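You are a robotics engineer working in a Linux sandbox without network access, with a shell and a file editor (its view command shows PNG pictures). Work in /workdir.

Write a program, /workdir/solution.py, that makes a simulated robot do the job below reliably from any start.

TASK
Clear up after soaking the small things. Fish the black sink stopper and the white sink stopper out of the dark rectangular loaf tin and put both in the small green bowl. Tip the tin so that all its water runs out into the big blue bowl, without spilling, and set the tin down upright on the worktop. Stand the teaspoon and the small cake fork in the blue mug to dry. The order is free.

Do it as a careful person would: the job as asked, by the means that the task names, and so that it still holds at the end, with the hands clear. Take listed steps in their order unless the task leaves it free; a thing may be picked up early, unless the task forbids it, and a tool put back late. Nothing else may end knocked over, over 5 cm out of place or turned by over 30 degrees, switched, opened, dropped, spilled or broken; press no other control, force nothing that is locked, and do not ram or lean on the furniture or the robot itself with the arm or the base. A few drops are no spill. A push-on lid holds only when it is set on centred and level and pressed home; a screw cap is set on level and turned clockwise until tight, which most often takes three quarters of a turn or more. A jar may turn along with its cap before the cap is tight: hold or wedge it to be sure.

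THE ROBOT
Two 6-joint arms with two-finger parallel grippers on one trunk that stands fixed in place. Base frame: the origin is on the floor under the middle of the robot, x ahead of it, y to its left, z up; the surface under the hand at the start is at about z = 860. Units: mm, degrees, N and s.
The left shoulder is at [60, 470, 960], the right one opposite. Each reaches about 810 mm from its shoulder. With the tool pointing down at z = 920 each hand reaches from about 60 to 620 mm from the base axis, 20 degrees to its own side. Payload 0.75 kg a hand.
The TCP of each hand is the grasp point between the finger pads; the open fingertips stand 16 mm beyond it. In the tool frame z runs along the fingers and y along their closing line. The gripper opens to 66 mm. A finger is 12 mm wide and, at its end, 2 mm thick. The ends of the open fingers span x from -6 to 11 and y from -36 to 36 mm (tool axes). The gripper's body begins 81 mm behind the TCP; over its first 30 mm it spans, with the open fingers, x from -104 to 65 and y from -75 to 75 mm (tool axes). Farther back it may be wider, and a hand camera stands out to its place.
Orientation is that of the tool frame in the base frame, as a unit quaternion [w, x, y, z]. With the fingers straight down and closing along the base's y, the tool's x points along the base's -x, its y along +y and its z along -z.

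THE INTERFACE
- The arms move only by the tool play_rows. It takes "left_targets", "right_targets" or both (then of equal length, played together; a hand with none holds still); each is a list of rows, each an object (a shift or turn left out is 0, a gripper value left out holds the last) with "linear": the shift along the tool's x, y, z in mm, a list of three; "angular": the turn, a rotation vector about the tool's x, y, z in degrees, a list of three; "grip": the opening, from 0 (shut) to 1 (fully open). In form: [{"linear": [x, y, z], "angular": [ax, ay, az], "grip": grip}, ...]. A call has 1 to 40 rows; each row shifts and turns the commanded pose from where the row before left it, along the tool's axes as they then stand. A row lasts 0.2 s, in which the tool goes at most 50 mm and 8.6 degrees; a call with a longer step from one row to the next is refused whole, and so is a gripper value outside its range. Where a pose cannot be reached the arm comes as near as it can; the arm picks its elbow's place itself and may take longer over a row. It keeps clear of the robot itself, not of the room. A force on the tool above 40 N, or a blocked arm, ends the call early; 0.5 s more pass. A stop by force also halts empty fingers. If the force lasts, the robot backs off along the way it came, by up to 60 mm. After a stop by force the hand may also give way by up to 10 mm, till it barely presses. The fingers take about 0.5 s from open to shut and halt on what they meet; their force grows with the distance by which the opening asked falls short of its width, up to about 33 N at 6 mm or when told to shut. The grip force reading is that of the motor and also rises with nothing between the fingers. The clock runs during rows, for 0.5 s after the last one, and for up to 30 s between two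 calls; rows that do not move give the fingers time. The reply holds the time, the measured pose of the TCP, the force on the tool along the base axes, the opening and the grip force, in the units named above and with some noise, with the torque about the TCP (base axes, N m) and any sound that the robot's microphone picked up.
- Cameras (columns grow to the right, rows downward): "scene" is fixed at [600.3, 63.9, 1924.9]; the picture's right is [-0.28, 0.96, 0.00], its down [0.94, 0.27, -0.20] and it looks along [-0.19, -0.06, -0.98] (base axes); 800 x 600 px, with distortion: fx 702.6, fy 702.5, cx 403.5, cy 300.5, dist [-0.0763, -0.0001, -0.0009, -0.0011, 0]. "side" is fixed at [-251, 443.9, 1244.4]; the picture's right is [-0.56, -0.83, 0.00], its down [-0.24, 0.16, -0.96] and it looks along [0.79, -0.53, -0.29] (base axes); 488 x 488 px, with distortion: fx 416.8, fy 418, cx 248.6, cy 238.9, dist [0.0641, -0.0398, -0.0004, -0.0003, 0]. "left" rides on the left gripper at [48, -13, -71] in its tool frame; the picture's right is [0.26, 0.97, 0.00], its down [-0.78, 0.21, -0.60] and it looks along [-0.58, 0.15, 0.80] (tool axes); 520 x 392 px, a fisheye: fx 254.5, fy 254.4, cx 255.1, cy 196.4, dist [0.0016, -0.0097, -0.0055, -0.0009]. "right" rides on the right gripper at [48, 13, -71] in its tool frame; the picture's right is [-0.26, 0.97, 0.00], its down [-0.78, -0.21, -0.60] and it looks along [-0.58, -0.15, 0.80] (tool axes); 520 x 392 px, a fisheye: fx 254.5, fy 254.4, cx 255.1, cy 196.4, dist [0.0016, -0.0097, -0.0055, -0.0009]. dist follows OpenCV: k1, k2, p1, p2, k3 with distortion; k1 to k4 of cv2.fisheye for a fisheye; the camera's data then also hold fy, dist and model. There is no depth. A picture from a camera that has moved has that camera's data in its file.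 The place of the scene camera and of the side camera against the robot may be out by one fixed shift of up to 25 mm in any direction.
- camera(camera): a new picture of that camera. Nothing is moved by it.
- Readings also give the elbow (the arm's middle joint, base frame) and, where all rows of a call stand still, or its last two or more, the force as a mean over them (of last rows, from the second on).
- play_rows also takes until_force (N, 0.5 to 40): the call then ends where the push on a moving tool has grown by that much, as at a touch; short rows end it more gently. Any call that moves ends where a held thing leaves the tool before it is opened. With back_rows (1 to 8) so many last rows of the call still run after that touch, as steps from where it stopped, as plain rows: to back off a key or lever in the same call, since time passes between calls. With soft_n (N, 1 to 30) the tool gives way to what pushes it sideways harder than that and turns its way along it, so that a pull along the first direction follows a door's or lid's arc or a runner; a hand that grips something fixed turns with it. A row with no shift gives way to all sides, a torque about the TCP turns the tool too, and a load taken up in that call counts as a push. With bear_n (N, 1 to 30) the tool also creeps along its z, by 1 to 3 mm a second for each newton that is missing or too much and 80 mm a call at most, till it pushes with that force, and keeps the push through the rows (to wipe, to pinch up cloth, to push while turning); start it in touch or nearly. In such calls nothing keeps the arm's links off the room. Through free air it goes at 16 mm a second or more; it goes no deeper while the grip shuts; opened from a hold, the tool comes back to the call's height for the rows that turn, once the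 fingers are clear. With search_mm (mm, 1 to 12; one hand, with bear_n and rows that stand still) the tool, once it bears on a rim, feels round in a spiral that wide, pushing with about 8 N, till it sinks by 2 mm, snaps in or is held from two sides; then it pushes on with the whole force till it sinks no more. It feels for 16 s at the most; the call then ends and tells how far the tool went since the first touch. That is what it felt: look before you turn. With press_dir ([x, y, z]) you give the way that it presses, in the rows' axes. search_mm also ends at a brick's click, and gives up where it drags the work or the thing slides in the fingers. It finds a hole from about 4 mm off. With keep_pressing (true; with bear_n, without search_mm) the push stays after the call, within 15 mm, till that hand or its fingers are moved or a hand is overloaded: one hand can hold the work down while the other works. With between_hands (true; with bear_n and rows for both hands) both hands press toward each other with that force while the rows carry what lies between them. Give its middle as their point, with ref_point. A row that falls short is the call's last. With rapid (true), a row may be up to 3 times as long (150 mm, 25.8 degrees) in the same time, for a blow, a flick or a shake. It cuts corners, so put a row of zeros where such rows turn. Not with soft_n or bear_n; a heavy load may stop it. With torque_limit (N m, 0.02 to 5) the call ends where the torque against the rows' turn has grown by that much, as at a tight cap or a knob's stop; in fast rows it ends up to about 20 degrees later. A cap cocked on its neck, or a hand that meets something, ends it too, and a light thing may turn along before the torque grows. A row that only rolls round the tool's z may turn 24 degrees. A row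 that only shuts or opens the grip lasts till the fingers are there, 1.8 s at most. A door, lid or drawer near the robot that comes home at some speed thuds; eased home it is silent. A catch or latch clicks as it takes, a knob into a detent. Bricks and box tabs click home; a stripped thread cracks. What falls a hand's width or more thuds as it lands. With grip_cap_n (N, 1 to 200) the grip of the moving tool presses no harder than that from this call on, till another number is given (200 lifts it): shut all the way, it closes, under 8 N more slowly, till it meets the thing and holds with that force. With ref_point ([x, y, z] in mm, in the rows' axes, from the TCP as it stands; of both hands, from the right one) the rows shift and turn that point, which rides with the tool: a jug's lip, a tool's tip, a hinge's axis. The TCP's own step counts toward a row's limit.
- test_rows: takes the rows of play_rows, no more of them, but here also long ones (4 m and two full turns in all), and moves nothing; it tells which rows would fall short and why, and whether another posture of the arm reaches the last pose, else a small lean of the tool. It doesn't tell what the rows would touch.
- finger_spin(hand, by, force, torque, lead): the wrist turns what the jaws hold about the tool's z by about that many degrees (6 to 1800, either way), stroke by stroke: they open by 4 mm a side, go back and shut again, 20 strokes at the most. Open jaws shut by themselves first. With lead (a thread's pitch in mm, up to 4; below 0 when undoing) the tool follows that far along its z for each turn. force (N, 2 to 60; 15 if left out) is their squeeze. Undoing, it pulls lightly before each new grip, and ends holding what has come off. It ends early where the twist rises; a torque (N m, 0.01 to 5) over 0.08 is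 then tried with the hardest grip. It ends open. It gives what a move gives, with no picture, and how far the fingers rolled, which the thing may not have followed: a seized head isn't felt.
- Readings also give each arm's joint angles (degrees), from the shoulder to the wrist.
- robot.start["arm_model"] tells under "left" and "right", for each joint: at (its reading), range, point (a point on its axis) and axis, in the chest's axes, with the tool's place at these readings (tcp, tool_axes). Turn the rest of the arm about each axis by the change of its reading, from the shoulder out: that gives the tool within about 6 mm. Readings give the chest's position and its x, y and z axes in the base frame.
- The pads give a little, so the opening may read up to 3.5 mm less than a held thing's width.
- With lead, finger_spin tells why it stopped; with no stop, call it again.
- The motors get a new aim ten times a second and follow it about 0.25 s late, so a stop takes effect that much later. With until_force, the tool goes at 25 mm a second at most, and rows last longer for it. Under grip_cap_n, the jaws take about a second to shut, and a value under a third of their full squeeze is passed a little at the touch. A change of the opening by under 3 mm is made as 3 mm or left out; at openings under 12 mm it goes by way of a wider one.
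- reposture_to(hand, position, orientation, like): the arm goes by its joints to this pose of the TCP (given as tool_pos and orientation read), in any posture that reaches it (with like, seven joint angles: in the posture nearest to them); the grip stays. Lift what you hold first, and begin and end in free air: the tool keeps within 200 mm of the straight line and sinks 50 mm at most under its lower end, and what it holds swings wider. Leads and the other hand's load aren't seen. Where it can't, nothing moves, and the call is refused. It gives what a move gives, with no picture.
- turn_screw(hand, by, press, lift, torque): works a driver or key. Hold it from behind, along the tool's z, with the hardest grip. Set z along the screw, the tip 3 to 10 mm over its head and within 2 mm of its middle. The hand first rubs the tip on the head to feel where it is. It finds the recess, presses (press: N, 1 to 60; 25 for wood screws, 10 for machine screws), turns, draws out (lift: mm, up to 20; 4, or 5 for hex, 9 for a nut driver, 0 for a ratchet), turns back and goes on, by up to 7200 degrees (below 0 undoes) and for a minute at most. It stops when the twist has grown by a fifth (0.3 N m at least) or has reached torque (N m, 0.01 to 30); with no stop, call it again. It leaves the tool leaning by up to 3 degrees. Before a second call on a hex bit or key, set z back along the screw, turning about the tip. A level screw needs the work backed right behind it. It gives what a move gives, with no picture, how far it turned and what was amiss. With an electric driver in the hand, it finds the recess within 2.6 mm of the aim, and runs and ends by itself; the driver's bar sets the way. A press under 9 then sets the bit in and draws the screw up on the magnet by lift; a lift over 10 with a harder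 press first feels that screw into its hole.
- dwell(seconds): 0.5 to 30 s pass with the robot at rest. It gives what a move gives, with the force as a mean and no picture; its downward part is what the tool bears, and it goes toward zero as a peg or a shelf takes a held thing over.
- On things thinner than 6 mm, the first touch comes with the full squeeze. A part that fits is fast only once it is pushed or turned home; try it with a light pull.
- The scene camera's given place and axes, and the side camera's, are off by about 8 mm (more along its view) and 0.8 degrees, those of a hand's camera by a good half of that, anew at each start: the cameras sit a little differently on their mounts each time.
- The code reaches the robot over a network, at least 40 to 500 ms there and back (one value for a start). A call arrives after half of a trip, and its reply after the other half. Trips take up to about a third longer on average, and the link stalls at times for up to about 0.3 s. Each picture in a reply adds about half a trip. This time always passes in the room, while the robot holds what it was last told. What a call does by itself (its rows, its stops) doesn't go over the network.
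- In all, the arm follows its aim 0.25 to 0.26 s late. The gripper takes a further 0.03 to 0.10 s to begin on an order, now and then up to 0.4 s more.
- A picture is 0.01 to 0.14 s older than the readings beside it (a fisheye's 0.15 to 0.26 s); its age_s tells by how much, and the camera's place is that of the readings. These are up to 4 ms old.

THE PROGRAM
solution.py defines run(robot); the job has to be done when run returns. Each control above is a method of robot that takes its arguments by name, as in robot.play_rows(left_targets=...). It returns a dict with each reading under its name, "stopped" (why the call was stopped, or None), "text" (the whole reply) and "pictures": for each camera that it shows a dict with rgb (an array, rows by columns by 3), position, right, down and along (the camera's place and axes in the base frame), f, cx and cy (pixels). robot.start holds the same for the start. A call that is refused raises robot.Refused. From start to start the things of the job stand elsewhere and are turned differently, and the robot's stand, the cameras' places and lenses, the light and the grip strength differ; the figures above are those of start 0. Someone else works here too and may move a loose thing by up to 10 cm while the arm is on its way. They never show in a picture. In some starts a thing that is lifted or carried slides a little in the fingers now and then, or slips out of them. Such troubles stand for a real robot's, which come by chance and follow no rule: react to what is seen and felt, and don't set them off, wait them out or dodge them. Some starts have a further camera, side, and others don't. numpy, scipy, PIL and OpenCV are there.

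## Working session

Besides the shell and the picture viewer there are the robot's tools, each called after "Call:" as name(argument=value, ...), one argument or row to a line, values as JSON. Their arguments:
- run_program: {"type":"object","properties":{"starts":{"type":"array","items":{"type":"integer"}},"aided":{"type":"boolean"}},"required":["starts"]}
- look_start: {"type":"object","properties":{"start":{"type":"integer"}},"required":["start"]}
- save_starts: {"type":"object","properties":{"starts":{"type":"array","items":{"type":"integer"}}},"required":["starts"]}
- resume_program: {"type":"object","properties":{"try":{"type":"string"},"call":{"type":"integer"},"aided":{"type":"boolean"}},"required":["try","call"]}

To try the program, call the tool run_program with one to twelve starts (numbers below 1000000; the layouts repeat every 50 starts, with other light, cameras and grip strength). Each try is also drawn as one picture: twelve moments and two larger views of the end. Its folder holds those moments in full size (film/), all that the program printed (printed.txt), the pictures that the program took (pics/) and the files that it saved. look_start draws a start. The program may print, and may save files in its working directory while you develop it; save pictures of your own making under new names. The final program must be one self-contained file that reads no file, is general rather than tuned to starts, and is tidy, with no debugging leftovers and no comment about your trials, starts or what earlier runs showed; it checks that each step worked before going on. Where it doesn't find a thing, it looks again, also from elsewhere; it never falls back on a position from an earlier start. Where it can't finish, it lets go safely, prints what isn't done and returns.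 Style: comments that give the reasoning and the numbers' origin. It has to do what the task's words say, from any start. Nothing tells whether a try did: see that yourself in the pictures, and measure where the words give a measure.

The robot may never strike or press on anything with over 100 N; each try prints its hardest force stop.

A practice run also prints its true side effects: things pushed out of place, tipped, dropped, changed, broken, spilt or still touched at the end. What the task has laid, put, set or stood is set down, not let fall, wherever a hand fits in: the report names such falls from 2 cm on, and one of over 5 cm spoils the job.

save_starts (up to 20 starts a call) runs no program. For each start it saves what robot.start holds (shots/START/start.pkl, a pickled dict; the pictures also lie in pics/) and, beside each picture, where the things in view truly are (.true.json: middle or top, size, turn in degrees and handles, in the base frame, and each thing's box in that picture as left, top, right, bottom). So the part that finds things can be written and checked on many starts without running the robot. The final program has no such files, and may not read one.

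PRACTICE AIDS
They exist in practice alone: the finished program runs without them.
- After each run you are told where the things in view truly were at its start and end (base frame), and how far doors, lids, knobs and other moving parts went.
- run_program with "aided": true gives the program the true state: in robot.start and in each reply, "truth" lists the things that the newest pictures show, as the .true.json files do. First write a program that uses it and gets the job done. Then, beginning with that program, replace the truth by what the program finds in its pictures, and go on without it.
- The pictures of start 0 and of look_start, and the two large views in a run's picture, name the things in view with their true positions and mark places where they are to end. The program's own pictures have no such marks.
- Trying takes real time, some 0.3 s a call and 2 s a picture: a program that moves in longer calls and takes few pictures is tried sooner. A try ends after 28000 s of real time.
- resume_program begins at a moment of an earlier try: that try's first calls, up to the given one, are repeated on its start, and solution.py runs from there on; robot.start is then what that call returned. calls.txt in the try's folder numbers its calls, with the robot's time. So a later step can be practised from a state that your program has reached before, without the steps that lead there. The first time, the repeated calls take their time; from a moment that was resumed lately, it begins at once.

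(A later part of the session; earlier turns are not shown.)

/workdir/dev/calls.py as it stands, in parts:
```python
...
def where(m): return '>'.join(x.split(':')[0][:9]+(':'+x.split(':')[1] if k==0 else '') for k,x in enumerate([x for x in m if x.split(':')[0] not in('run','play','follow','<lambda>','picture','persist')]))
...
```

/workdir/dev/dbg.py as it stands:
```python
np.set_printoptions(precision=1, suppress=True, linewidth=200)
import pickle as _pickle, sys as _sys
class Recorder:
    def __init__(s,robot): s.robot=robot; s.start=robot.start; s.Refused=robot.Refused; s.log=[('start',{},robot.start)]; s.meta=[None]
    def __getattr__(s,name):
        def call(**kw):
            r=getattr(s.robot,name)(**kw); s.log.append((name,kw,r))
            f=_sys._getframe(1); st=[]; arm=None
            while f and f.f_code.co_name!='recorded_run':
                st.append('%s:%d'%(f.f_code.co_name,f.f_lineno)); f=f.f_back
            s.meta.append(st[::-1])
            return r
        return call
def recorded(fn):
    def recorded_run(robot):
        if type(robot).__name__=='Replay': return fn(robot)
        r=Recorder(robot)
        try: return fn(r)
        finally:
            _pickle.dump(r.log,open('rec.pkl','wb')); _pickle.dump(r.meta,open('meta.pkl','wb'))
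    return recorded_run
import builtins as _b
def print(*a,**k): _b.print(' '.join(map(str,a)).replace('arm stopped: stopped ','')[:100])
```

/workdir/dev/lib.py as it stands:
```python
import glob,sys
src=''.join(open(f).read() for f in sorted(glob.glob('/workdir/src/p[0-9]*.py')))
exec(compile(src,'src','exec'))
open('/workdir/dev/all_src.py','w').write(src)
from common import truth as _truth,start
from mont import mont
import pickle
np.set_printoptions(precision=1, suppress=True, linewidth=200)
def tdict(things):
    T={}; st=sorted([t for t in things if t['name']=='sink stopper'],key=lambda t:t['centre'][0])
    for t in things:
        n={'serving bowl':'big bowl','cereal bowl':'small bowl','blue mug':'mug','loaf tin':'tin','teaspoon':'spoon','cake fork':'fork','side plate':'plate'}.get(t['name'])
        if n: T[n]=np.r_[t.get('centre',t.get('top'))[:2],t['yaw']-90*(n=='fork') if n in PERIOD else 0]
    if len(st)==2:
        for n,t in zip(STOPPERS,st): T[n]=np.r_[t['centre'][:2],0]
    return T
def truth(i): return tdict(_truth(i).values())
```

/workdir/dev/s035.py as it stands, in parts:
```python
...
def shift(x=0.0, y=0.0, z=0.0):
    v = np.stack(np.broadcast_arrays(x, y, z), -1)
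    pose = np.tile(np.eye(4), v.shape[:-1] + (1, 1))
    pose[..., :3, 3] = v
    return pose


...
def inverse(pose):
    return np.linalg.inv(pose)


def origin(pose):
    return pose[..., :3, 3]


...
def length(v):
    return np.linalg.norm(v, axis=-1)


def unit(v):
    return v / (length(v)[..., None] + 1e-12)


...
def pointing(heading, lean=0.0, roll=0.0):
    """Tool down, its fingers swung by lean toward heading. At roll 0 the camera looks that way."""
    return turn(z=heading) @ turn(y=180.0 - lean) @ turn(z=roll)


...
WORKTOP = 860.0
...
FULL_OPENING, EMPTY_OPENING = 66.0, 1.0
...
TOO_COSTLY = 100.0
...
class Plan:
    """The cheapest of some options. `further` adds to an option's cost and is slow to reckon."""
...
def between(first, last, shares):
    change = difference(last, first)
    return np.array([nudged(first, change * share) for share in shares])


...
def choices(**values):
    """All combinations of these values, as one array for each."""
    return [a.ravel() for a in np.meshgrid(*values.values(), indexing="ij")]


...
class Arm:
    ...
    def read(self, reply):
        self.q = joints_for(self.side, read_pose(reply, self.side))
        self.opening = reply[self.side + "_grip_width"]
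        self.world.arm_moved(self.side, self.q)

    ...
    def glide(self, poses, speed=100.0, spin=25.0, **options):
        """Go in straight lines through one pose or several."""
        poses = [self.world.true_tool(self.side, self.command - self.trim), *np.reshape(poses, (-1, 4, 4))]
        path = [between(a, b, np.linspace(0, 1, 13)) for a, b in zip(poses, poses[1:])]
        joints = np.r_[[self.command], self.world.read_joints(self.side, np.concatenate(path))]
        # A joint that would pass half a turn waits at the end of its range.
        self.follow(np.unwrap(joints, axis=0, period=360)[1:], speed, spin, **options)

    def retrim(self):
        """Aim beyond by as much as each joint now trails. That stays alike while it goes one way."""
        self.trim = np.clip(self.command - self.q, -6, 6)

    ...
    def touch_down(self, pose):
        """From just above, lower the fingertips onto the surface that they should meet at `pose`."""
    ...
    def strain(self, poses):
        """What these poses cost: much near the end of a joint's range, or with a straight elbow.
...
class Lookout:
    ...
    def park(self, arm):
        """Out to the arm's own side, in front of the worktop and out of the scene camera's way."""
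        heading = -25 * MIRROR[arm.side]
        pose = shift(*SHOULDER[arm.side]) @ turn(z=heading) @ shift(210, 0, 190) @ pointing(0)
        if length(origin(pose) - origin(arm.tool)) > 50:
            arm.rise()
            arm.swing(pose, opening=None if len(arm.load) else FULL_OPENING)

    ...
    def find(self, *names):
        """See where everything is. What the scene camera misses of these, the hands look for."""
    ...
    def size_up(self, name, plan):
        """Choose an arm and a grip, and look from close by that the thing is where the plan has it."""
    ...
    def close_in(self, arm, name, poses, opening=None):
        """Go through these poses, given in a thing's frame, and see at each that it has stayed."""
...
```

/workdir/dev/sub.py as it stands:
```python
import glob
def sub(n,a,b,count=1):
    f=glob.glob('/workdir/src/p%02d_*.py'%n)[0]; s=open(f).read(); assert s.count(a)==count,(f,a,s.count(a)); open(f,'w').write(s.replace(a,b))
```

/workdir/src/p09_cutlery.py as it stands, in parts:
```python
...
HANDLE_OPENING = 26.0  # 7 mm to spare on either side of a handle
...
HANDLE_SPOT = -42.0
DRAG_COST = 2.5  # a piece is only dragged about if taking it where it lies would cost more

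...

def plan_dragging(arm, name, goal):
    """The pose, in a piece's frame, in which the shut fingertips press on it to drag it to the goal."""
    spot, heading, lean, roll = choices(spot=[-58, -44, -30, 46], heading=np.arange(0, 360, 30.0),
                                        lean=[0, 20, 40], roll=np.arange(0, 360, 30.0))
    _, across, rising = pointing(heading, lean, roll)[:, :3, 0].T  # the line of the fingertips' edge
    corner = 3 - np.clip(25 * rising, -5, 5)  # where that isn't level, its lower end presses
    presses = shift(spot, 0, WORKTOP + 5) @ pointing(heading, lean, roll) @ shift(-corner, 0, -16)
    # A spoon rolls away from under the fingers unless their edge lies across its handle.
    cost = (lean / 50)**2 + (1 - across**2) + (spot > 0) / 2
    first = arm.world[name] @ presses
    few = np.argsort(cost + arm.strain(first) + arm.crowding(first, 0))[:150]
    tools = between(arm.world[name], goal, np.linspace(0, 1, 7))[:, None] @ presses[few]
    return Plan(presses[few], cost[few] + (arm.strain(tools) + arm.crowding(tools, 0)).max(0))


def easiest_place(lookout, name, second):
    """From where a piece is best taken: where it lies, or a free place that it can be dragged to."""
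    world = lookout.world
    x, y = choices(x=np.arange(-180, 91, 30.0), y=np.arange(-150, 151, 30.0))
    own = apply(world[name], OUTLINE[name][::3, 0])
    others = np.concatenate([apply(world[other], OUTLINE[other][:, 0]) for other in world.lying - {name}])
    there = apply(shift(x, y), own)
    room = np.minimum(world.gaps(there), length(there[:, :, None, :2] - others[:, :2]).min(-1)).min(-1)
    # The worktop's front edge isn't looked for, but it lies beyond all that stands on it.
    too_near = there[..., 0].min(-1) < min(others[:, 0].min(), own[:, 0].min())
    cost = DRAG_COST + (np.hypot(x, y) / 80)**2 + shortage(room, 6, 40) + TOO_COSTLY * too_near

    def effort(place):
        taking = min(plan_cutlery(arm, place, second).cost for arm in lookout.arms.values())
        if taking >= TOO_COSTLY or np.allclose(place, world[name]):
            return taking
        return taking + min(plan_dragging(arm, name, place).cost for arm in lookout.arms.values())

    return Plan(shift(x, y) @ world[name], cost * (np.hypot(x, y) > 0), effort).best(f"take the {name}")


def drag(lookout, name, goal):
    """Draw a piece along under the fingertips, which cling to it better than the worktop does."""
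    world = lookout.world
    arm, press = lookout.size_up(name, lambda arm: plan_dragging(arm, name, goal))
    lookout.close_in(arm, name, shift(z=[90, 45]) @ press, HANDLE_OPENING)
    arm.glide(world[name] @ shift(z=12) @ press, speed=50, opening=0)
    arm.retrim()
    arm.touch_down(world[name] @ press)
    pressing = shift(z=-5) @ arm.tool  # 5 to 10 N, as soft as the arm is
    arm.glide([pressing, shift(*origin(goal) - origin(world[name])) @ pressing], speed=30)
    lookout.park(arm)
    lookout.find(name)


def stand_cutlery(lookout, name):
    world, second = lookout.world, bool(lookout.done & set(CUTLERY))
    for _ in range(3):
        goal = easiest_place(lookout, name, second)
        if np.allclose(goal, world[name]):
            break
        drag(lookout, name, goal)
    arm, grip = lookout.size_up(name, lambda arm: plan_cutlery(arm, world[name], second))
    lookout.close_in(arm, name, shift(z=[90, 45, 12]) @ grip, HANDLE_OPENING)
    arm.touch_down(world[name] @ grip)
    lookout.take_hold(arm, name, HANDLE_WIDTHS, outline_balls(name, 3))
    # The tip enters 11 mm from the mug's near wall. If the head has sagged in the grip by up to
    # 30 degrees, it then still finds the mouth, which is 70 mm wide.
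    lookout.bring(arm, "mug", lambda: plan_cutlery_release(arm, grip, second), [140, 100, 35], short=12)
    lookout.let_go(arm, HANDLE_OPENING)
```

```bash
cd /workdir/dev; python calls.py 035_start62 130 280 teaspoon x | cut -c1-190 | grep -v '^[0-9]* \(left\|right\)$' | awk 'NR<=150'
```

```text
130 do_chore:1475>withdraw>park>swing t279 n11 [261,569,1151] lag [5,1,-3,-1,0,0] q [-26,-24,96,0,107,0] w 65.9 F [12,4,9] [465 -91 867] y-77 t0 
131 scene [465 -91 867] y-77 t0
132 scene [465 -91 867] y-77 t0
133 do_chore:1473>stand_cut>drag>size_up>swing t300 n18 [428,-109,1043] lag [0,-2,-4,-1,0,0] q [47,21,65,-7,79,34] w 65.9 F [-12,-16,-7] [465 -91 867] y-77 t0 
134 right [465 -91 867] y-77 t0
135 do_chore:1473>stand_cut>drag>close_in>glide t304 n11 [458,-74,968] lag [0,-5,-5,-1,0,0] q [47,32,62,-7,71,34] w 25.9 F [-15,-17,-5] [465 -91 867] y-77 t0 
136 right [465 -91 867] y-77 t0
137 do_chore:1473>stand_cut>drag>close_in>glide t307 n7 [462,-68,932] lag [2,-2,-1,-1,0,0] q [47,33,67,-7,62,36] w 25.9 F [6,5,6] [465 -91 867] y-77 t0 
138 right [465 -91 867] y-77 t0
139 do_chore:1473>stand_cut>drag>glide t310 n7 [460,-71,896] lag [2,-2,1,0,0,0] q [47,35,72,-8,57,37] w 0.0 F [3,4,6] [465 -91 867] y-77 t0 
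140 do_chore:1473>stand_cut>drag>touch_dow>glide t312 n7 [460,-70,882] lag [2,0,6,0,0,0] q [47,36,73,-8,55,37] w 0.0 F [4,4,10] [466 -90 867] y-78 t5 
141 do_chore:1473>stand_cut>drag>touch_dow t313 n1 [460,-70,882] lag [0,0,0,0,0,0] q [47,36,73,-8,55,37] w 0.0 F [-9,-8,3] [466 -90 867] y-78 t6 
142 do_chore:1473>stand_cut>drag>glide t317 n16 [410,-100,876] lag [10,-1,0,0,-1,0] q [50,26,91,-12,47,44] w 0.0 F [17,15,6] [465 -91 867] y-77 t18 
143 do_chore:1473>stand_cut>drag>park>rise>glide t320 n12 [398,-93,1034] lag [3,0,-21,-2,1,-1] q [51,20,68,-7,78,36] w 0.0 F [-2,-3,-9] [465 -91 867] y-77 t18 
144 do_chore:1473>stand_cut>drag>park>swing t324 n17 [256,-554,1151] lag [4,-2,-1,0,0,0] q [-28,-25,97,5,108,-3] w 65.9 F [9,-4,9] [465 -91 867] y-77 t18 
145 scene [465 -91 867] y-77 t18
146 do_chore:1473>stand_cut>drag>size_up>swing t339 n18 [427,-108,1042] lag [-2,-3,-5,-1,0,0] q [48,21,65,-8,79,37] w 65.9 F [-14,-15,-7] [465 -91 867] y-77 t18 
147 right [465 -91 867] y-77 t18
148 do_chore:1473>stand_cut>drag>close_in>glide t342 n11 [458,-72,969] lag [-1,-4,-4,-1,0,0] q [48,33,61,-8,72,37] w 25.9 F [-15,-18,-5] [465 -91 867] y-77 t18 
149 right [465 -91 867] y-77 t18
150 do_chore:1473>stand_cut>drag>close_in>glide t345 n7 [462,-66,932] lag [1,0,1,-1,0,0] q [48,34,66,-8,64,38] w 25.9 F [4,4,6] [465 -91 867] y-77 t18 
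151 right [465 -91 867] y-77 t18
152 do_chore:1473>stand_cut>drag>glide t348 n7 [460,-72,896] lag [0,0,2,0,0,0] q [47,35,72,-9,58,38] w 0.0 F [4,4,6] [465 -91 867] y-77 t18 
153 do_chore:1473>stand_cut>drag>touch_dow>glide t350 n6 [461,-71,882] lag [1,1,6,0,-1,0] q [47,36,73,-9,55,39] w 0.0 F [-7,-6,7] [466 -90 867] y-78 t12 
154 do_chore:1473>stand_cut>drag>touch_dow t351 n1 [461,-72,882] lag [0,0,0,0,0,0] q [47,36,73,-9,56,38] w 0.0 F [-13,-14,1] [465 -91 867] y-78 t16 
155 do_chore:1473>stand_cut>drag>glide t355 n16 [409,-102,876] lag [9,-2,-1,0,-1,0] q [50,26,91,-13,48,45] w 0.0 F [18,15,6] [465 -91 867] y-77 t18 
156 do_chore:1473>stand_cut>drag>park>rise>glide t358 n12 [397,-96,1034] lag [1,-1,-22,-2,1,0] q [51,20,69,-8,78,36] w 0.0 F [-1,-2,-9] [465 -91 867] y-77 t18 
157 do_chore:1473>stand_cut>drag>park>swing t363 n17 [254,-554,1152] lag [3,-2,1,0,0,0] q [-28,-25,97,5,109,-3] w 65.9 F [10,-4,9] [465 -91 867] y-77 t18 
158 scene [465 -91 867] y-77 t18
159 do_chore:1473>stand_cut>drag>size_up>swing t378 n18 [430,-111,1045] lag [0,-5,-2,-1,1,0] q [47,21,65,-7,79,35] w 65.9 F [-15,-16,-7] [465 -91 867] y-77 t18 
160 right [465 -91 867] y-77 t18
161 do_chore:1473>stand_cut>drag>close_in>glide t381 n11 [458,-73,969] lag [-2,-4,-3,-1,1,0] q [48,33,61,-8,72,37] w 25.9 F [-16,-18,-4] [465 -91 867] y-77 t18 
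162 right [465 -91 867] y-77 t18
163 do_chore:1473>stand_cut>drag>close_in>glide t384 n8 [464,-67,932] lag [1,-1,2,-1,0,0] q [48,34,66,-8,63,38] w 25.9 F [4,5,6] [465 -91 867] y-77 t18 
164 right [465 -91 867] y-77 t18
165 do_chore:1473>stand_cut>drag>glide t387 n7 [461,-72,895] lag [1,0,2,0,0,0] q [47,35,72,-8,57,38] w 0.0 F [4,5,6] [465 -91 867] y-77 t18 
166 do_chore:1473>stand_cut>drag>touch_dow>glide t389 n6 [462,-72,883] lag [1,0,7,0,-1,0] q [47,36,73,-9,55,38] w 0.0 F [4,7,8] [467 -91 867] y-78 t8 
167 do_chore:1473>stand_cut>drag>touch_dow t390 n1 [462,-72,883] lag [0,0,0,0,0,0] q [47,36,73,-9,55,38] w 0.0 F [0,1,3] [467 -91 867] y-78 t10 
168 do_chore:1473>stand_cut>drag>glide t394 n16 [409,-103,876] lag [8,-3,-1,-1,-1,0] q [50,26,91,-13,48,45] w 0.0 F [16,14,5] [470 -91 867] y-77 t13 
169 do_chore:1473>stand_cut>drag>park>rise>glide t398 n12 [399,-97,1041] lag [2,-1,-15,-2,1,0] q [51,19,69,-8,78,36] w 0.0 F [-4,-6,-10] [470 -91 867] y-77 t13 
170 do_chore:1473>stand_cut>drag>park>swing t402 n17 [255,-554,1153] lag [3,-2,1,0,0,0] q [-28,-25,96,5,109,-3] w 65.9 F [10,-3,9] [470 -91 867] y-77 t13 
171 scene [470 -91 867] y-77 t13
172 do_chore:1473>stand_cut>size_up>swing t413 n21 [428,-157,1044] lag [-1,-3,-1,-1,0,0] q [33,19,70,17,84,-72] w 65.9 F [-17,-11,-8] [470 -91 867] y-77 t13 
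173 right [470 -91 867] y-77 t13
174 do_chore:1473>stand_cut>close_in>glide t417 n13 [459,-60,971] lag [1,-4,-4,-1,0,0] q [40,39,50,16,81,-67] w 25.9 F [-23,-20,-6] [470 -91 867] y-77 t13 
175 right [470 -91 867] y-77 t13
176 do_chore:1473>stand_cut>close_in>glide t420 n7 [463,-55,935] lag [2,-3,0,-1,0,0] q [40,41,53,16,76,-68] w 25.9 F [6,6,6] [470 -91 867] y-77 t13 
177 right [470 -91 867] y-77 t13
178 do_chore:1473>stand_cut>close_in>glide t423 n7 [461,-56,900] lag [2,-2,3,-1,0,0] q [40,42,59,17,70,-69] w 25.9 F [4,4,6] [470 -91 867] y-77 t13 
179 right [470 -91 867] y-77 t13
180 do_chore:1473>stand_cut>touch_dow>glide t426 n7 [464,-54,889] lag [4,0,11,0,-2,0] q [40,42,61,17,66,-70] w 25.9 F [12,11,15] [470 -91 867] y-77 t13 
181 do_chore:1473>stand_cut>touch_dow t426 n1 [464,-55,889] lag [0,0,0,0,0,0] q [40,42,61,17,67,-70] w 25.9 F [-7,-5,4] [470 -91 867] y-77 t13 
182 do_chore:1473>stand_cut>take_hold>grip t428 n2 [464,-55,888] lag [0,-1,0,0,0,0] q [40,42,61,17,67,-70] w 0.0 F [0,1,4] [472 -91 867] y-84 t18 
183 do_chore:1473>stand_cut>take_hold>grip t429 n2 [464,-55,888] lag [0,-1,-1,0,0,0] q [40,42,61,17,66,-70] w 25.9 F [6,5,7] [472 -91 867] y-84 t18 
184 withdraw:1135>park>rise>glide t433 n14 [420,-92,1048] lag [4,2,-17,-1,1,0] q [40,27,56,16,88,-65] w 25.9 F [21,18,7] [472 -91 867] y-84 t18 
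185 withdraw:1135>park>swing t438 n21 [256,-555,1152] lag [4,-3,1,0,0,0] q [-28,-25,96,5,109,-3] w 65.9 F [11,-3,8] [472 -91 867] y-84 t18 
186 scene [472 -91 867] y-84 t18
187 do_chore:1473>stand_cut>drag>size_up>swing t453 n18 [406,-109,1033] lag [-2,-3,-3,-1,0,0] q [50,20,70,-10,78,46] w 65.9 F [-12,-16,-6] [472 -91 867] y-84 t18 
188 right [472 -91 867] y-84 t18
189 do_chore:1473>stand_cut>drag>close_in>glide t457 n11 [466,-73,967] lag [-2,-3,-4,-1,0,0] q [48,35,57,-9,75,42] w 25.9 F [-18,-17,-5] [472 -91 867] y-84 t18 
190 right [472 -91 867] y-84 t18
191 do_chore:1473>stand_cut>drag>close_in>glide t460 n7 [473,-68,933] lag [1,-1,2,0,0,0] q [47,36,63,-9,66,43] w 25.9 F [4,4,6] [472 -91 867] y-84 t18 
192 right [472 -91 867] y-84 t18
193 do_chore:1473>stand_cut>drag>glide t463 n7 [470,-72,893] lag [1,-1,2,0,0,0] q [47,38,67,-10,61,44] w 0.0 F [4,6,7] [472 -91 867] y-84 t18 
194 do_chore:1473>stand_cut>drag>touch_dow>glide t465 n6 [472,-72,883] lag [2,0,7,0,-1,0] q [47,38,68,-10,59,44] w 0.0 F [4,6,10] [473 -91 867] y-84 t6 
195 do_chore:1473>stand_cut>drag>touch_dow t466 n1 [472,-72,883] lag [0,0,0,0,0,0] q [47,38,68,-10,59,44] w 0.0 F [-4,-1,5] [473 -91 867] y-84 t6 
196 do_chore:1473>stand_cut>drag>glide t469 n15 [422,-102,876] lag [10,-3,-1,0,-1,0] q [50,28,88,-14,50,51] w 0.0 F [16,15,5] [472 -94 867] y-84 t18 
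197 do_chore:1473>stand_cut>drag>park>rise>glide t473 n12 [410,-95,1037] lag [2,0,-19,-2,1,0] q [51,22,65,-9,81,41] w 0.0 F [-5,-6,-9] [472 -94 867] y-84 t18 
198 do_chore:1473>stand_cut>drag>park>swing t477 n17 [257,-555,1151] lag [5,-3,0,0,0,0] q [-28,-24,96,5,108,-3] w 65.9 F [10,-4,9] [472 -94 867] y-84 t18 
199 scene [472 -94 867] y-84 t18
200 do_chore:1473>stand_cut>drag>size_up>swing t492 n19 [436,-109,1045] lag [-1,-5,-1,-1,1,0] q [47,24,61,-9,82,41] w 65.9 F [-14,-17,-8] [472 -94 867] y-84 t18 
201 right [472 -94 867] y-84 t18
202 do_chore:1473>stand_cut>drag>close_in>glide t496 n11 [468,-74,968] lag [-2,-3,-3,-1,1,0] q [47,35,56,-9,75,42] w 25.9 F [-18,-17,-6] [472 -94 867] y-84 t18 
203 right [472 -94 867] y-84 t18
204 do_chore:1473>stand_cut>drag>close_in>glide t499 n7 [473,-70,932] lag [1,0,2,-1,0,0] q [47,36,63,-10,65,44] w 25.9 F [4,5,7] [472 -94 867] y-84 t18 
205 right [472 -94 867] y-84 t18
206 do_chore:1473>stand_cut>drag>glide t502 n7 [471,-75,894] lag [1,-1,2,0,0,0] q [47,37,68,-10,60,44] w 0.0 F [4,4,7] [472 -94 867] y-84 t18 
207 do_chore:1473>stand_cut>drag>touch_dow>glide t504 n6 [473,-74,883] lag [4,-2,8,0,-1,0] q [47,38,69,-10,58,44] w 0.0 F [-4,-6,7] [474 -93 867] y-84 t6 
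208 do_chore:1473>stand_cut>drag>touch_dow t505 n1 [473,-75,883] lag [0,0,0,0,0,0] q [47,38,69,-11,58,44] w 0.0 F [-12,-11,1] [474 -94 867] y-84 t8 
209 do_chore:1473>stand_cut>drag>glide t508 n15 [422,-106,876] lag [9,-3,-1,0,0,0] q [49,28,88,-14,51,51] w 0.0 F [16,15,4] [476 -96 867] y-83 t13 
210 do_chore:1473>stand_cut>drag>park>rise>glide t512 n12 [413,-100,1040] lag [3,-1,-16,-2,1,0] q [50,22,65,-10,81,42] w 0.0 F [-4,-6,-9] [476 -96 867] y-83 t13 
211 do_chore:1473>stand_cut>drag>park>swing t516 n17 [257,-553,1153] lag [5,-1,2,0,0,0] q [-27,-24,96,5,109,-2] w 65.9 F [9,-3,9] [476 -96 867] y-83 t13 
212 scene [476 -96 867] y-83 t13
213 do_chore:1473>stand_cut>drag>size_up>swing t529 n19 [441,-110,1044] lag [0,-2,-2,-1,0,0] q [46,24,61,-8,81,38] w 65.9 F [-11,-12,-4] [476 -96 867] y-83 t13 
214 right [476 -96 867] y-83 t13
215 do_chore:1473>stand_cut>drag>close_in>glide t532 n11 [471,-76,968] lag [-2,-3,-3,-1,1,0] q [47,35,58,-8,74,38] w 25.9 F [-17,-17,-4] [476 -96 867] y-83 t13 
216 right [476 -96 867] y-83 t13
217 do_chore:1473>stand_cut>drag>close_in>glide t535 n7 [476,-73,933] lag [1,0,3,-1,0,0] q [46,35,63,-8,65,40] w 25.9 F [4,5,7] [476 -96 867] y-83 t13 
218 right [476 -96 867] y-83 t13
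219 do_chore:1473>stand_cut>drag>glide t538 n7 [475,-75,894] lag [2,1,2,0,0,0] q [46,37,68,-9,60,41] w 0.0 F [3,4,6] [476 -96 867] y-83 t13 
220 do_chore:1473>stand_cut>drag>touch_dow>glide t540 n6 [476,-77,883] lag [4,0,7,0,-1,0] q [46,38,69,-10,58,42] w 0.0 F [5,6,10] [475 -96 867] y-84 t2 
221 do_chore:1473>stand_cut>drag>touch_dow t541 n1 [476,-78,883] lag [0,0,0,0,0,0] q [46,38,69,-10,58,42] w 0.0 F [-15,-15,1] [475 -96 867] y-84 t2 
222 do_chore:1473>stand_cut>drag>glide t545 n15 [424,-107,876] lag [9,-2,-2,-1,-1,0] q [49,28,88,-14,50,49] w 0.0 F [16,14,5] [ 473 -102  867] y-84 t13 
223 do_chore:1473>stand_cut>drag>park>rise>glide t548 n12 [414,-102,1037] lag [2,0,-20,-2,1,0] q [50,22,66,-9,80,40] w 0.0 F [-2,-5,-10] [ 473 -102  867] y-84 t13 
224 do_chore:1473>stand_cut>drag>park>swing t552 n17 [256,-553,1153] lag [4,-1,3,0,0,0] q [-27,-25,96,5,109,-3] w 65.6 F [9,-4,9] [ 473 -102  867] y-84 t13 
225 scene [ 473 -102  867] y-84 t13
226 do_chore:1473>stand_cut>size_up>swing t562 n19 [460,-91,1038] lag [0,-4,-3,-1,0,0] q [35,29,56,24,81,114] w 65.6 F [-20,-14,-8] [ 473 -102  867] y-84 t13 
227 right [ 473 -102  867] y-84 t13
228 do_chore:1473>stand_cut>close_in>glide t566 n10 [469,-74,969] lag [2,-3,-4,-1,0,0] q [40,41,47,11,85,122] w 25.7 F [-23,-20,-8] [ 473 -102  867] y-84 t13 
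229 right [ 473 -102  867] y-84 t13
230 do_chore:1473>stand_cut>close_in>glide t569 n8 [469,-70,927] lag [3,-3,-3,-1,0,0] q [41,41,54,11,76,120] w 25.7 F [8,7,7] [ 473 -102  867] y-84 t13 
231 right [ 473 -102  867] y-84 t13
232 do_chore:1473>stand_cut>close_in>glide t572 n7 [468,-71,899] lag [3,-3,2,-1,0,0] q [41,41,59,11,71,120] w 25.7 F [-1,-1,5] [ 473 -102  867] y-84 t13 
233 right [ 473 -102  867] y-84 t13
234 do_chore:1473>stand_cut>touch_dow>glide t575 n7 [471,-68,885] lag [5,0,10,0,-1,0] q [41,42,59,12,69,119] w 25.7 F [11,10,13] [ 473 -102  867] y-84 t13 
235 do_chore:1473>stand_cut>touch_dow t576 n1 [471,-69,885] lag [0,-1,0,0,0,0] q [41,42,60,11,69,119] w 25.7 F [-13,-10,0] [ 473 -102  867] y-84 t13 
236 do_chore:1473>stand_cut>take_hold>grip t577 n2 [470,-70,885] lag [-1,-2,0,-1,0,0] q [41,42,59,11,69,120] w 0.0 F [-19,-17,-1] [ 473 -102  867] y-88 t14 
237 do_chore:1473>stand_cut>take_hold>grip t579 n2 [471,-70,885] lag [-1,-2,0,-1,0,0] q [41,42,59,11,69,120] w 25.9 F [-11,-9,1] [ 477 -102  867] y-88 t13 
238 withdraw:1135>park>rise>glide t582 n14 [424,-109,1046] lag [5,2,-16,-2,1,0] q [40,27,56,11,90,122] w 25.9 F [20,17,8] [ 477 -102  867] y-88 t13 
239 withdraw:1135>park>swing t586 n17 [255,-554,1153] lag [4,-2,3,0,0,0] q [-28,-25,96,5,109,-3] w 65.9 F [11,-4,8] [ 477 -102  867] y-88 t13 
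240 scene [ 477 -102  867] y-88 t13
241 do_chore:1473>stand_cut>drag>size_up>swing t601 n18 [441,-117,1045] lag [-1,-3,-1,-1,0,0] q [46,23,62,-9,81,41] w 65.9 F [-13,-14,-6] [ 477 -102  867] y-88 t13 
242 right [ 477 -102  867] y-88 t13
243 do_chore:1473>stand_cut>drag>close_in>glide t605 n11 [474,-83,969] lag [-1,-3,-3,-1,1,0] q [46,35,58,-9,74,42] w 25.9 F [-18,-18,-5] [ 477 -102  867] y-88 t13 
244 right [ 477 -102  867] y-88 t13
245 do_chore:1473>stand_cut>drag>close_in>glide t608 n8 [480,-79,932] lag [1,0,2,-1,0,0] q [46,36,62,-10,67,45] w 25.9 F [4,6,7] [ 477 -102  867] y-88 t13 
246 right [ 477 -102  867] y-88 t13
247 do_chore:1473>stand_cut>drag>glide t611 n7 [478,-84,894] lag [1,-1,3,-1,0,0] q [46,37,68,-10,60,46] w 0.0 F [3,4,7] [ 477 -102  867] y-88 t13 
248 do_chore:1473>stand_cut>drag>touch_dow>glide t613 n6 [479,-83,883] lag [3,-2,8,0,-1,0] q [46,38,69,-10,59,46] w 0.0 F [-1,0,10] [ 476 -102  867] y-88 t1 
249 do_chore:1473>stand_cut>drag>touch_dow t614 n1 [479,-83,883] lag [0,0,0,0,0,0] q [46,38,69,-10,59,46] w 0.0 F [-6,-4,3] [ 476 -102  867] y-88 t1 
250 do_chore:1473>stand_cut>drag>glide t618 n15 [425,-109,880] lag [6,1,3,0,-1,0] q [49,28,88,-14,51,53] w 0.0 F [12,13,6] [ 429 -128  867] y-87 t18 
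251 do_chore:1473>stand_cut>drag>park>rise>glide t621 n12 [420,-106,1036] lag [3,-1,-16,-2,1,0] q [49,22,65,-10,81,44] w 0.0 F [-5,-7,-10] [ 428 -130  867] y-87 t18 
252 do_chore:1473>stand_cut>drag>park>swing t625 n17 [255,-555,1152] lag [4,-3,1,0,0,0] q [-28,-25,97,5,109,-3] w 65.9 F [10,-4,9] [ 428 -130  867] y-87 t18 
253 scene [ 428 -130  867] y-87 t18
254 do_chore:1473>stand_cut>size_up>swing t636 n20 [414,-171,1047] lag [-1,-5,-2,-1,0,0] q [36,15,74,10,83,-56] w 65.9 F [-15,-12,-8] [ 428 -130  867] y-87 t18 
255 right [ 428 -130  867] y-87 t18
256 do_chore:1473>stand_cut>close_in>glide t640 n12 [426,-97,970] lag [0,-6,-2,-1,0,0] q [42,28,68,9,76,-51] w 25.9 F [-14,-14,-3] [ 428 -130  867] y-87 t18 
257 right [ 428 -130  867] y-87 t18
258 do_chore:1473>stand_cut>close_in>glide t643 n8 [429,-89,930] lag [2,-3,1,-1,0,0] q [43,30,73,10,67,-51] w 25.9 F [6,6,6] [ 428 -130  867] y-87 t18 
259 right [ 428 -130  867] y-87 t18
260 do_chore:1473>stand_cut>close_in>glide t646 n7 [426,-91,895] lag [1,-2,3,0,0,0] q [43,31,77,10,62,-52] w 25.9 F [4,4,7] [ 428 -130  867] y-87 t18 
261 right [ 428 -130  867] y-87 t18
262 do_chore:1473>stand_cut>touch_dow>glide t649 n7 [429,-90,882] lag [2,-2,10,0,-1,0] q [42,33,78,10,60,-52] w 26.7 F [2,1,16] [ 428 -130  867] y-87 t18 
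263 do_chore:1473>stand_cut>touch_dow t650 n1 [428,-90,882] lag [-1,0,0,0,0,0] q [42,33,78,10,60,-52] w 25.9 F [-6,-3,2] [ 428 -130  867] y-87 t18 
264 do_chore:1473>stand_cut>take_hold>grip t651 n2 [429,-92,881] lag [1,-2,0,0,0,0] q [42,33,78,10,60,-52] w 7.3 F [5,6,6] [ 430 -131  867] y-87 t12 
265 do_chore:1473>stand_cut>bring>rise>glide t655 n13 [414,-104,1038] lag [3,0,-23,-2,2,0] q [42,26,58,9,89,-50] w 7.3 F [-3,-1,-10] [ 418 -144 1022] y-87 t9 
266 do_chore:1473>stand_cut>bring>swing t660 n24 [553,-86,1100] lag [4,2,-21,-2,1,0] q [49,23,87,-109,40,117] w 7.3 F [14,16,-2] [ 544  -62 1061] y-142 t83 
267 right [ 544  -62 1061] y-142 t83
268 scene [ 544  -62 1061] y-142 t83
269 do_chore:1473>stand_cut>bring>close_in>glide t663 n7 [550,-91,1086] lag [0,0,3,0,0,0] q [49,23,90,-116,43,125] w 7.3 F [3,3,5] [ 541  -64 1047] y-148 t85 
270 right [ 541  -64 1047] y-148 t85
271 scene [ 541  -64 1047] y-148 t85
272 do_chore:1473>stand_cut>bring>close_in>glide t667 n9 [552,-93,1017] lag [2,1,1,0,0,0] q [49,30,94,-124,49,138] w 7.3 F [3,4,6] [543 -63 977] y-152 t85 
273 right [543 -63 977] y-151 t85
274 scene [543 -63 977] y-151 t85
275 do_chore:1473>stand_cut>bring>close_in>glide t670 n7 [560,-94,980] lag [-1,-3,-4,-1,1,0] q [48,35,94,-127,50,142] w 7.3 F [-12,-12,4] [551 -64 939] y-149 t84 
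276 right [551 -64 939] y-149 t84
277 scene [551 -64 939] y-149 t84
278 do_chore:1473>stand_cut>let_go>grip t672 n2 [562,-94,981] lag [0,-3,-3,-1,0,0] q [48,35,93,-127,50,141] w 26.5 F [-9,-9,4] [571 -55 930] y-155 t66 
279 do_chore:1475>withdraw>park>rise>glide t675 n10 [563,-88,1079] lag [3,0,-28,-3,2,0] q [48,25,87,-111,40,120] w 26.5 F [-1,0,-8] [571 -55 930] y-155 t66 
```

```bash
cd /workdir/dev; cat e10.py; python - <<'E'
from sub import sub
p='/workdir/src/p09_cutlery.py'; s=open(p).read()
a=s.index('def plan_dragging'); b=s.index('def easiest_place')
s=s[:a]+'''def plan_dragging(arm, name, goal):
    """The pose, in a piece's frame, from which the fingertips drag it to the goal.

    Either the open fingers stand on the worktop behind it and rake it along, or the shut ones
    press on it; they cling to it better than the worktop does.
    """
    sideways = unit(origin(inverse(arm.world[name]) @ goal))[1]
    spot, heading, lean, roll = choices(spot=[-58, -44, -30, 46, RAKE_SPOT], heading=np.arange(0, 360, 30.0),
                                        lean=[0, 20, 40], roll=np.arange(0, 360, 30.0))
    hands, raking = pointing(heading, lean, roll), spot == RAKE_SPOT
    _, across, rising = hands[:, :3, 0].T  # the line of the fingertips' edge
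    corner = 3 - np.clip(25 * rising, -5, 5)  # where that isn't level, its lower end touches
    poses = (shift(spot, -RAKE_GAP * np.sign(sideways) * raking, WORKTOP + 5 * ~raking) @ hands
             @ shift(-corner, 0, -16))
    # A rake has to lie along the piece and meet it broadside. A pressed spoon rolls away from
    # under the fingers when it is drawn sideways, or unless their edge lies across its handle.
    askew = (abs(hands[:, 0, 1]) < 0.99) | (abs(sideways) < 0.8)
    cost = (lean / 50)**2 + np.where(raking, TOO_COSTLY * askew, 3 * sideways**2 + 2 - across**2)

    def effort(places, few):
        tools = places[:, None] @ poses[few]
        crowding = np.where(raking[few], arm.crowding(tools, FULL_OPENING), arm.crowding(tools, 0))
        return cost[few] + (arm.strain(tools) + crowding).max(0)

    way = between(arm.world[name], goal, np.linspace(0, 1, 7))
    few = np.flatnonzero(cost < TOO_COSTLY)
    few = few[np.argsort(effort(way[:1], few))[:100]]
    return Plan(poses[few], effort(way, few))


'''+s[b:]
a=s.index('def drag('); b=s.index('def stand_cutlery')
s=s[:a]+'''def drag(lookout, name, goal):
    """Draw a piece along the worktop to where the hand has room to take it."""
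    world = lookout.world
    arm, pose = lookout.size_up(name, lambda arm: plan_dragging(arm, name, goal))
    raking = abs(origin(pose)[1]) > RAKE_GAP / 2
    lookout.close_in(arm, name, shift(z=[90, 45]) @ pose, FULL_OPENING if raking else HANDLE_OPENING)
    arm.glide(world[name] @ shift(z=12) @ pose, speed=50, opening=FULL_OPENING if raking else 0)
    arm.retrim()
    arm.touch_down(world[name] @ pose)
    posture, first = arm.q, shift(z=-5) @ arm.tool  # 5 to 10 N, as soft as the arm is
    way = origin(goal) - origin(world[name])
    # The hand trails by 10 mm, and a rake has 12 mm to go before it meets the piece.
    arm.glide([first, shift(*way + unit(way) * (10 + 12 * raking)) @ first], speed=30)
    lookout.park(arm)
    lookout.find(name)
    if length(origin(goal) - origin(world[name])) > length(way) / 2:
        arm.mishaps.append(posture)


'''+s[b:]
s=s.replace('''DRAG_COST = 2.5  #''','''# A rake's fingers stand on either side of a piece's balance point, and this far from its axis.
RAKE_SPOT, RAKE_GAP = -12.0, 24.0
DRAG_COST = 2.5  #''')
open(p,'w').write(s)
E
cat t27.py
```

```text
def run(robot):
    lookout = Lookout(robot); world = lookout.world
    lookout.calibrate()
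    arm = lookout.arms["right"]
    rng = np.random.default_rng(int(robot.start["right_tool_pos"][0] * 1000 + robot.start["left_tool_pos"][2] * 10) % 9999)
    tn = {"spoon": "teaspoon", "fork": "cake fork"}
    def tr(name):
        t = [t for t in robot.log[-1][2]["truth"] if t["name"] == tn[name]]
        return np.r_[t[0]["centre"][:2], t[0]["yaw"], t[0]["tilt"]] if t else np.zeros(4)
    for trial in range(8):
        name = CUTLERY[trial % 2]
        try:
            lookout.find(name)
            spot = rng.choice([-55, -42, 0, 46]); lean = rng.choice([0, 20, 35])
            home = np.array([400, -200]) if name == "spoon" else np.array([450, -340])
            home = home + world.known["mug"][:2] - [550, -60]
            way = 50 * unit(home - world.known[name][:2] + rng.normal(0, 25, 2))
            prof = np.array(SPOON_PROFILE if name == "spoon" else FORK_PROFILE)
            top = np.interp(spot, prof[:, 0], prof[:, 2]) if spot < 30 else 862
            heading, roll = choices(heading=np.arange(0, 360, 15.0), roll=[0, 90, 180, 270])
            poses = pointing(heading, lean, roll)
            low = np.where(poses[:, 2, 0] < -0.05, 8, np.where(poses[:, 2, 0] > 0.05, -2, 3))
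            poses = shift(spot, 0, top) @ poses @ shift(-low, 0, -16)
            def plan(a):
                tools = world[name] @ poses
                return Plan(poses, a.strain(tools) + a.strain(shift(*way) @ tools) + a.crowding(tools, 0)
                            + a.crowding(shift(*way) @ tools, 0) + noise + 50 * (a is not arm))
            noise = rng.uniform(0, 1.5, len(poses))
            arm, grip = lookout.size_up(name, plan)
            lookout.close_in(arm, name, shift(z=[90, 45, 12]) @ grip, 26)
            arm.grip(0)
            a = tr(name)
            arm.touch_down(world[name] @ grip)
            b = tr(name); t0 = arm.tool
            arm.glide([shift(z=-5) @ t0, shift(*way, -5) @ t0], speed=30)
            F = robot.log[-1][2]["right_contact_force"]
            c = tr(name); t1 = arm.tool
            lookout.park(arm)
            d = tr(name)
            _b.print(name, spot, "lean", lean, "z", grip[:2, 2].round(1), "x", grip[:3, 0].round(1), "way(own)", world[name][:2, :2].T @ way, "touch", b - a,
                     "hand", origin(t1) - origin(t0), "piece", c - b, "after", d - c, "F", F)
        except Setback as s:
            print(name, s); lookout.withdraw()
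"""planning coverage for pieces dropped around the mug"""
from fake import *
import time
rng=np.random.default_rng(int(sys.argv[1])); ims=[]
for n in range(int(sys.argv[2])):
    i=rng.integers(40); K,T=fake(i); W=K.world; name='spoon'
    while 1:
        a=rng.uniform(0,6.28); p=np.r_[T['mug'][:2]+rng.uniform(45,110)*np.array([np.cos(a),np.sin(a)]),rng.uniform(0,360)]
        o=apply(placed(p),OUTLINE[name][:,0])
        if all(length(o[:,:2]-T[v][:2]).min()>r for v,r in (('mug',40),('big bowl',65),('small bowl',45),('plate',85))): break
    W.known.put(name,p,[1,1,1]); t=time.time(); txt=''
    im=np.zeros((300,300,3),np.uint8); P=lambda v:tuple(np.round(150-(v[[1,0]]-T['mug'][[1,0]])*.6).astype(int).tolist())
    for v in W.lying:
        for q in apply(W[v],OUTLINE[v][:,0]): cv2.circle(im,P(q),1,(255,255,255) if v!=name else (0,255,255),-1)
    try:
        goal=easiest_place(K,name,False)
        if np.allclose(goal,W[name]): txt='take %.1f'%min(plan_cutlery(a,goal,False).cost for a in K.arms.values())
        else:
            pl=min([(plan_dragging(a,name,goal),a) for a in K.arms.values()],key=lambda x:x[0].cost); tool=W[name]@pl[0].option
            txt='drag %.1f %s l%d'%(pl[0].cost,pl[1].side[0],np.degrees(np.arccos(-tool[2,2])))
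            for q in apply(goal,OUTLINE[name][:,0]): cv2.circle(im,P(q),1,(0,255,0),-1)
            for b in carried(tool,hand_balls(0)[2])[:-2]: cv2.circle(im,P(b),int(b[3]*.6),(255,100,0),1)
            cv2.circle(im,P(apply(tool,np.array([[3,0,16.]]))[0]),3,(0,0,255),-1)
            try: K.viewpoint(pl[1],name,tool)
            except Setback: txt+=' NOVIEW'
    except Setback as e: txt='NO'
    cv2.putText(im,'%d %s %.0fs'%(i,txt,time.time()-t),(4,16),0,0.55,(0,255,255),1); cv2.rectangle(im,(0,0),(299,299),(90,90,90)); ims.append(im)
mont(ims,'z.png',6)
```

```bash
cd /workdir; ls; ls src dev | head -150; wc -l src/*; cat dev/build.sh
```

```text
__pycache__
dev
old
pics
runs
shots
solution.py
src
start0
dev:
all_src.py
base.py
build.sh
calls.py
common.py
cut.py
dbg.py
e1.py
e10.py
e12.py
e2.py
e3.py
e4.py
e5.py
e6.py
e7.py
e8.py
e9.py
ed1.py
ed2.py
exp1.py
exp2.py
fake.py
fing.pkl
fing.py
fing2.py
fing3.pkl
fing3.py
grips.txt
holds.py
inhand.py
jo.pkl
jo.py
jo2.py
kin.py
lib.py
m.py
m0.png
m1.png
m2.png
m3.png
mkset.py
mont.py
moves.py
mugs.pkl
none.py
rel.py
replay.py
rims.py
s019.py
s022.py
s025.py
s026.py
s027.py
s028.py
s029.py
s030.py
s031.py
s032.py
s033.py
s034.py
s035.py
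scenes.pkl
slide.py
sub.py
t1.py
t10.py
t11.py
t12.py
t13.pkl
t13.py
t14.py
t15.py
t16.py
t17.py
t18.py
t19.py
t2.py
t20.py
t21.py
t22.py
t23.py
t24.py
t25.py
t26.py
t27.py
t28.py
t29.py
t3.py
t30.py
t31.py
t32.py
t33.py
t34.py
t35.py
t36.py
t37.py
t38.py
t39.py
t4.py
t40.py
t41.py
t42.py
t43.py
t44.py
t45.py
t46.py
t5.py
t6.py
t7.py
t8.py
t9.py
td.py
tg.py
tr.py
truth.txt
viewlog.py
vp.py
why.py
z.png
zz.py

src:
p01_geometry.py
p02_shapes.py
p03_vision.py
p04_world.py
p05_arm.py
p06_looking.py
p07_stoppers.py
p08_tin.py
p09_cutlery.py
p10_main.py
  139 src/p01_geometry.py
  106 src/p02_shapes.py
  143 src/p03_vision.py
  242 src/p04_world.py
  217 src/p05_arm.py
  310 src/p06_looking.py
   45 src/p07_stoppers.py
  144 src/p08_tin.py
  131 src/p09_cutlery.py
   58 src/p10_main.py
 1535 total
#!/bin/bash
# build.sh extra.py : library parts 1..N plus an experiment
cd /workdir; cat src/p[0-9]*.py ${1:+dev/dbg.py dev/$1} > solution.py; [ -n "$1" ] && echo "run=recorded(run)" >> solution.py; python -m py_compile solution.py && wc -l solution.py
```

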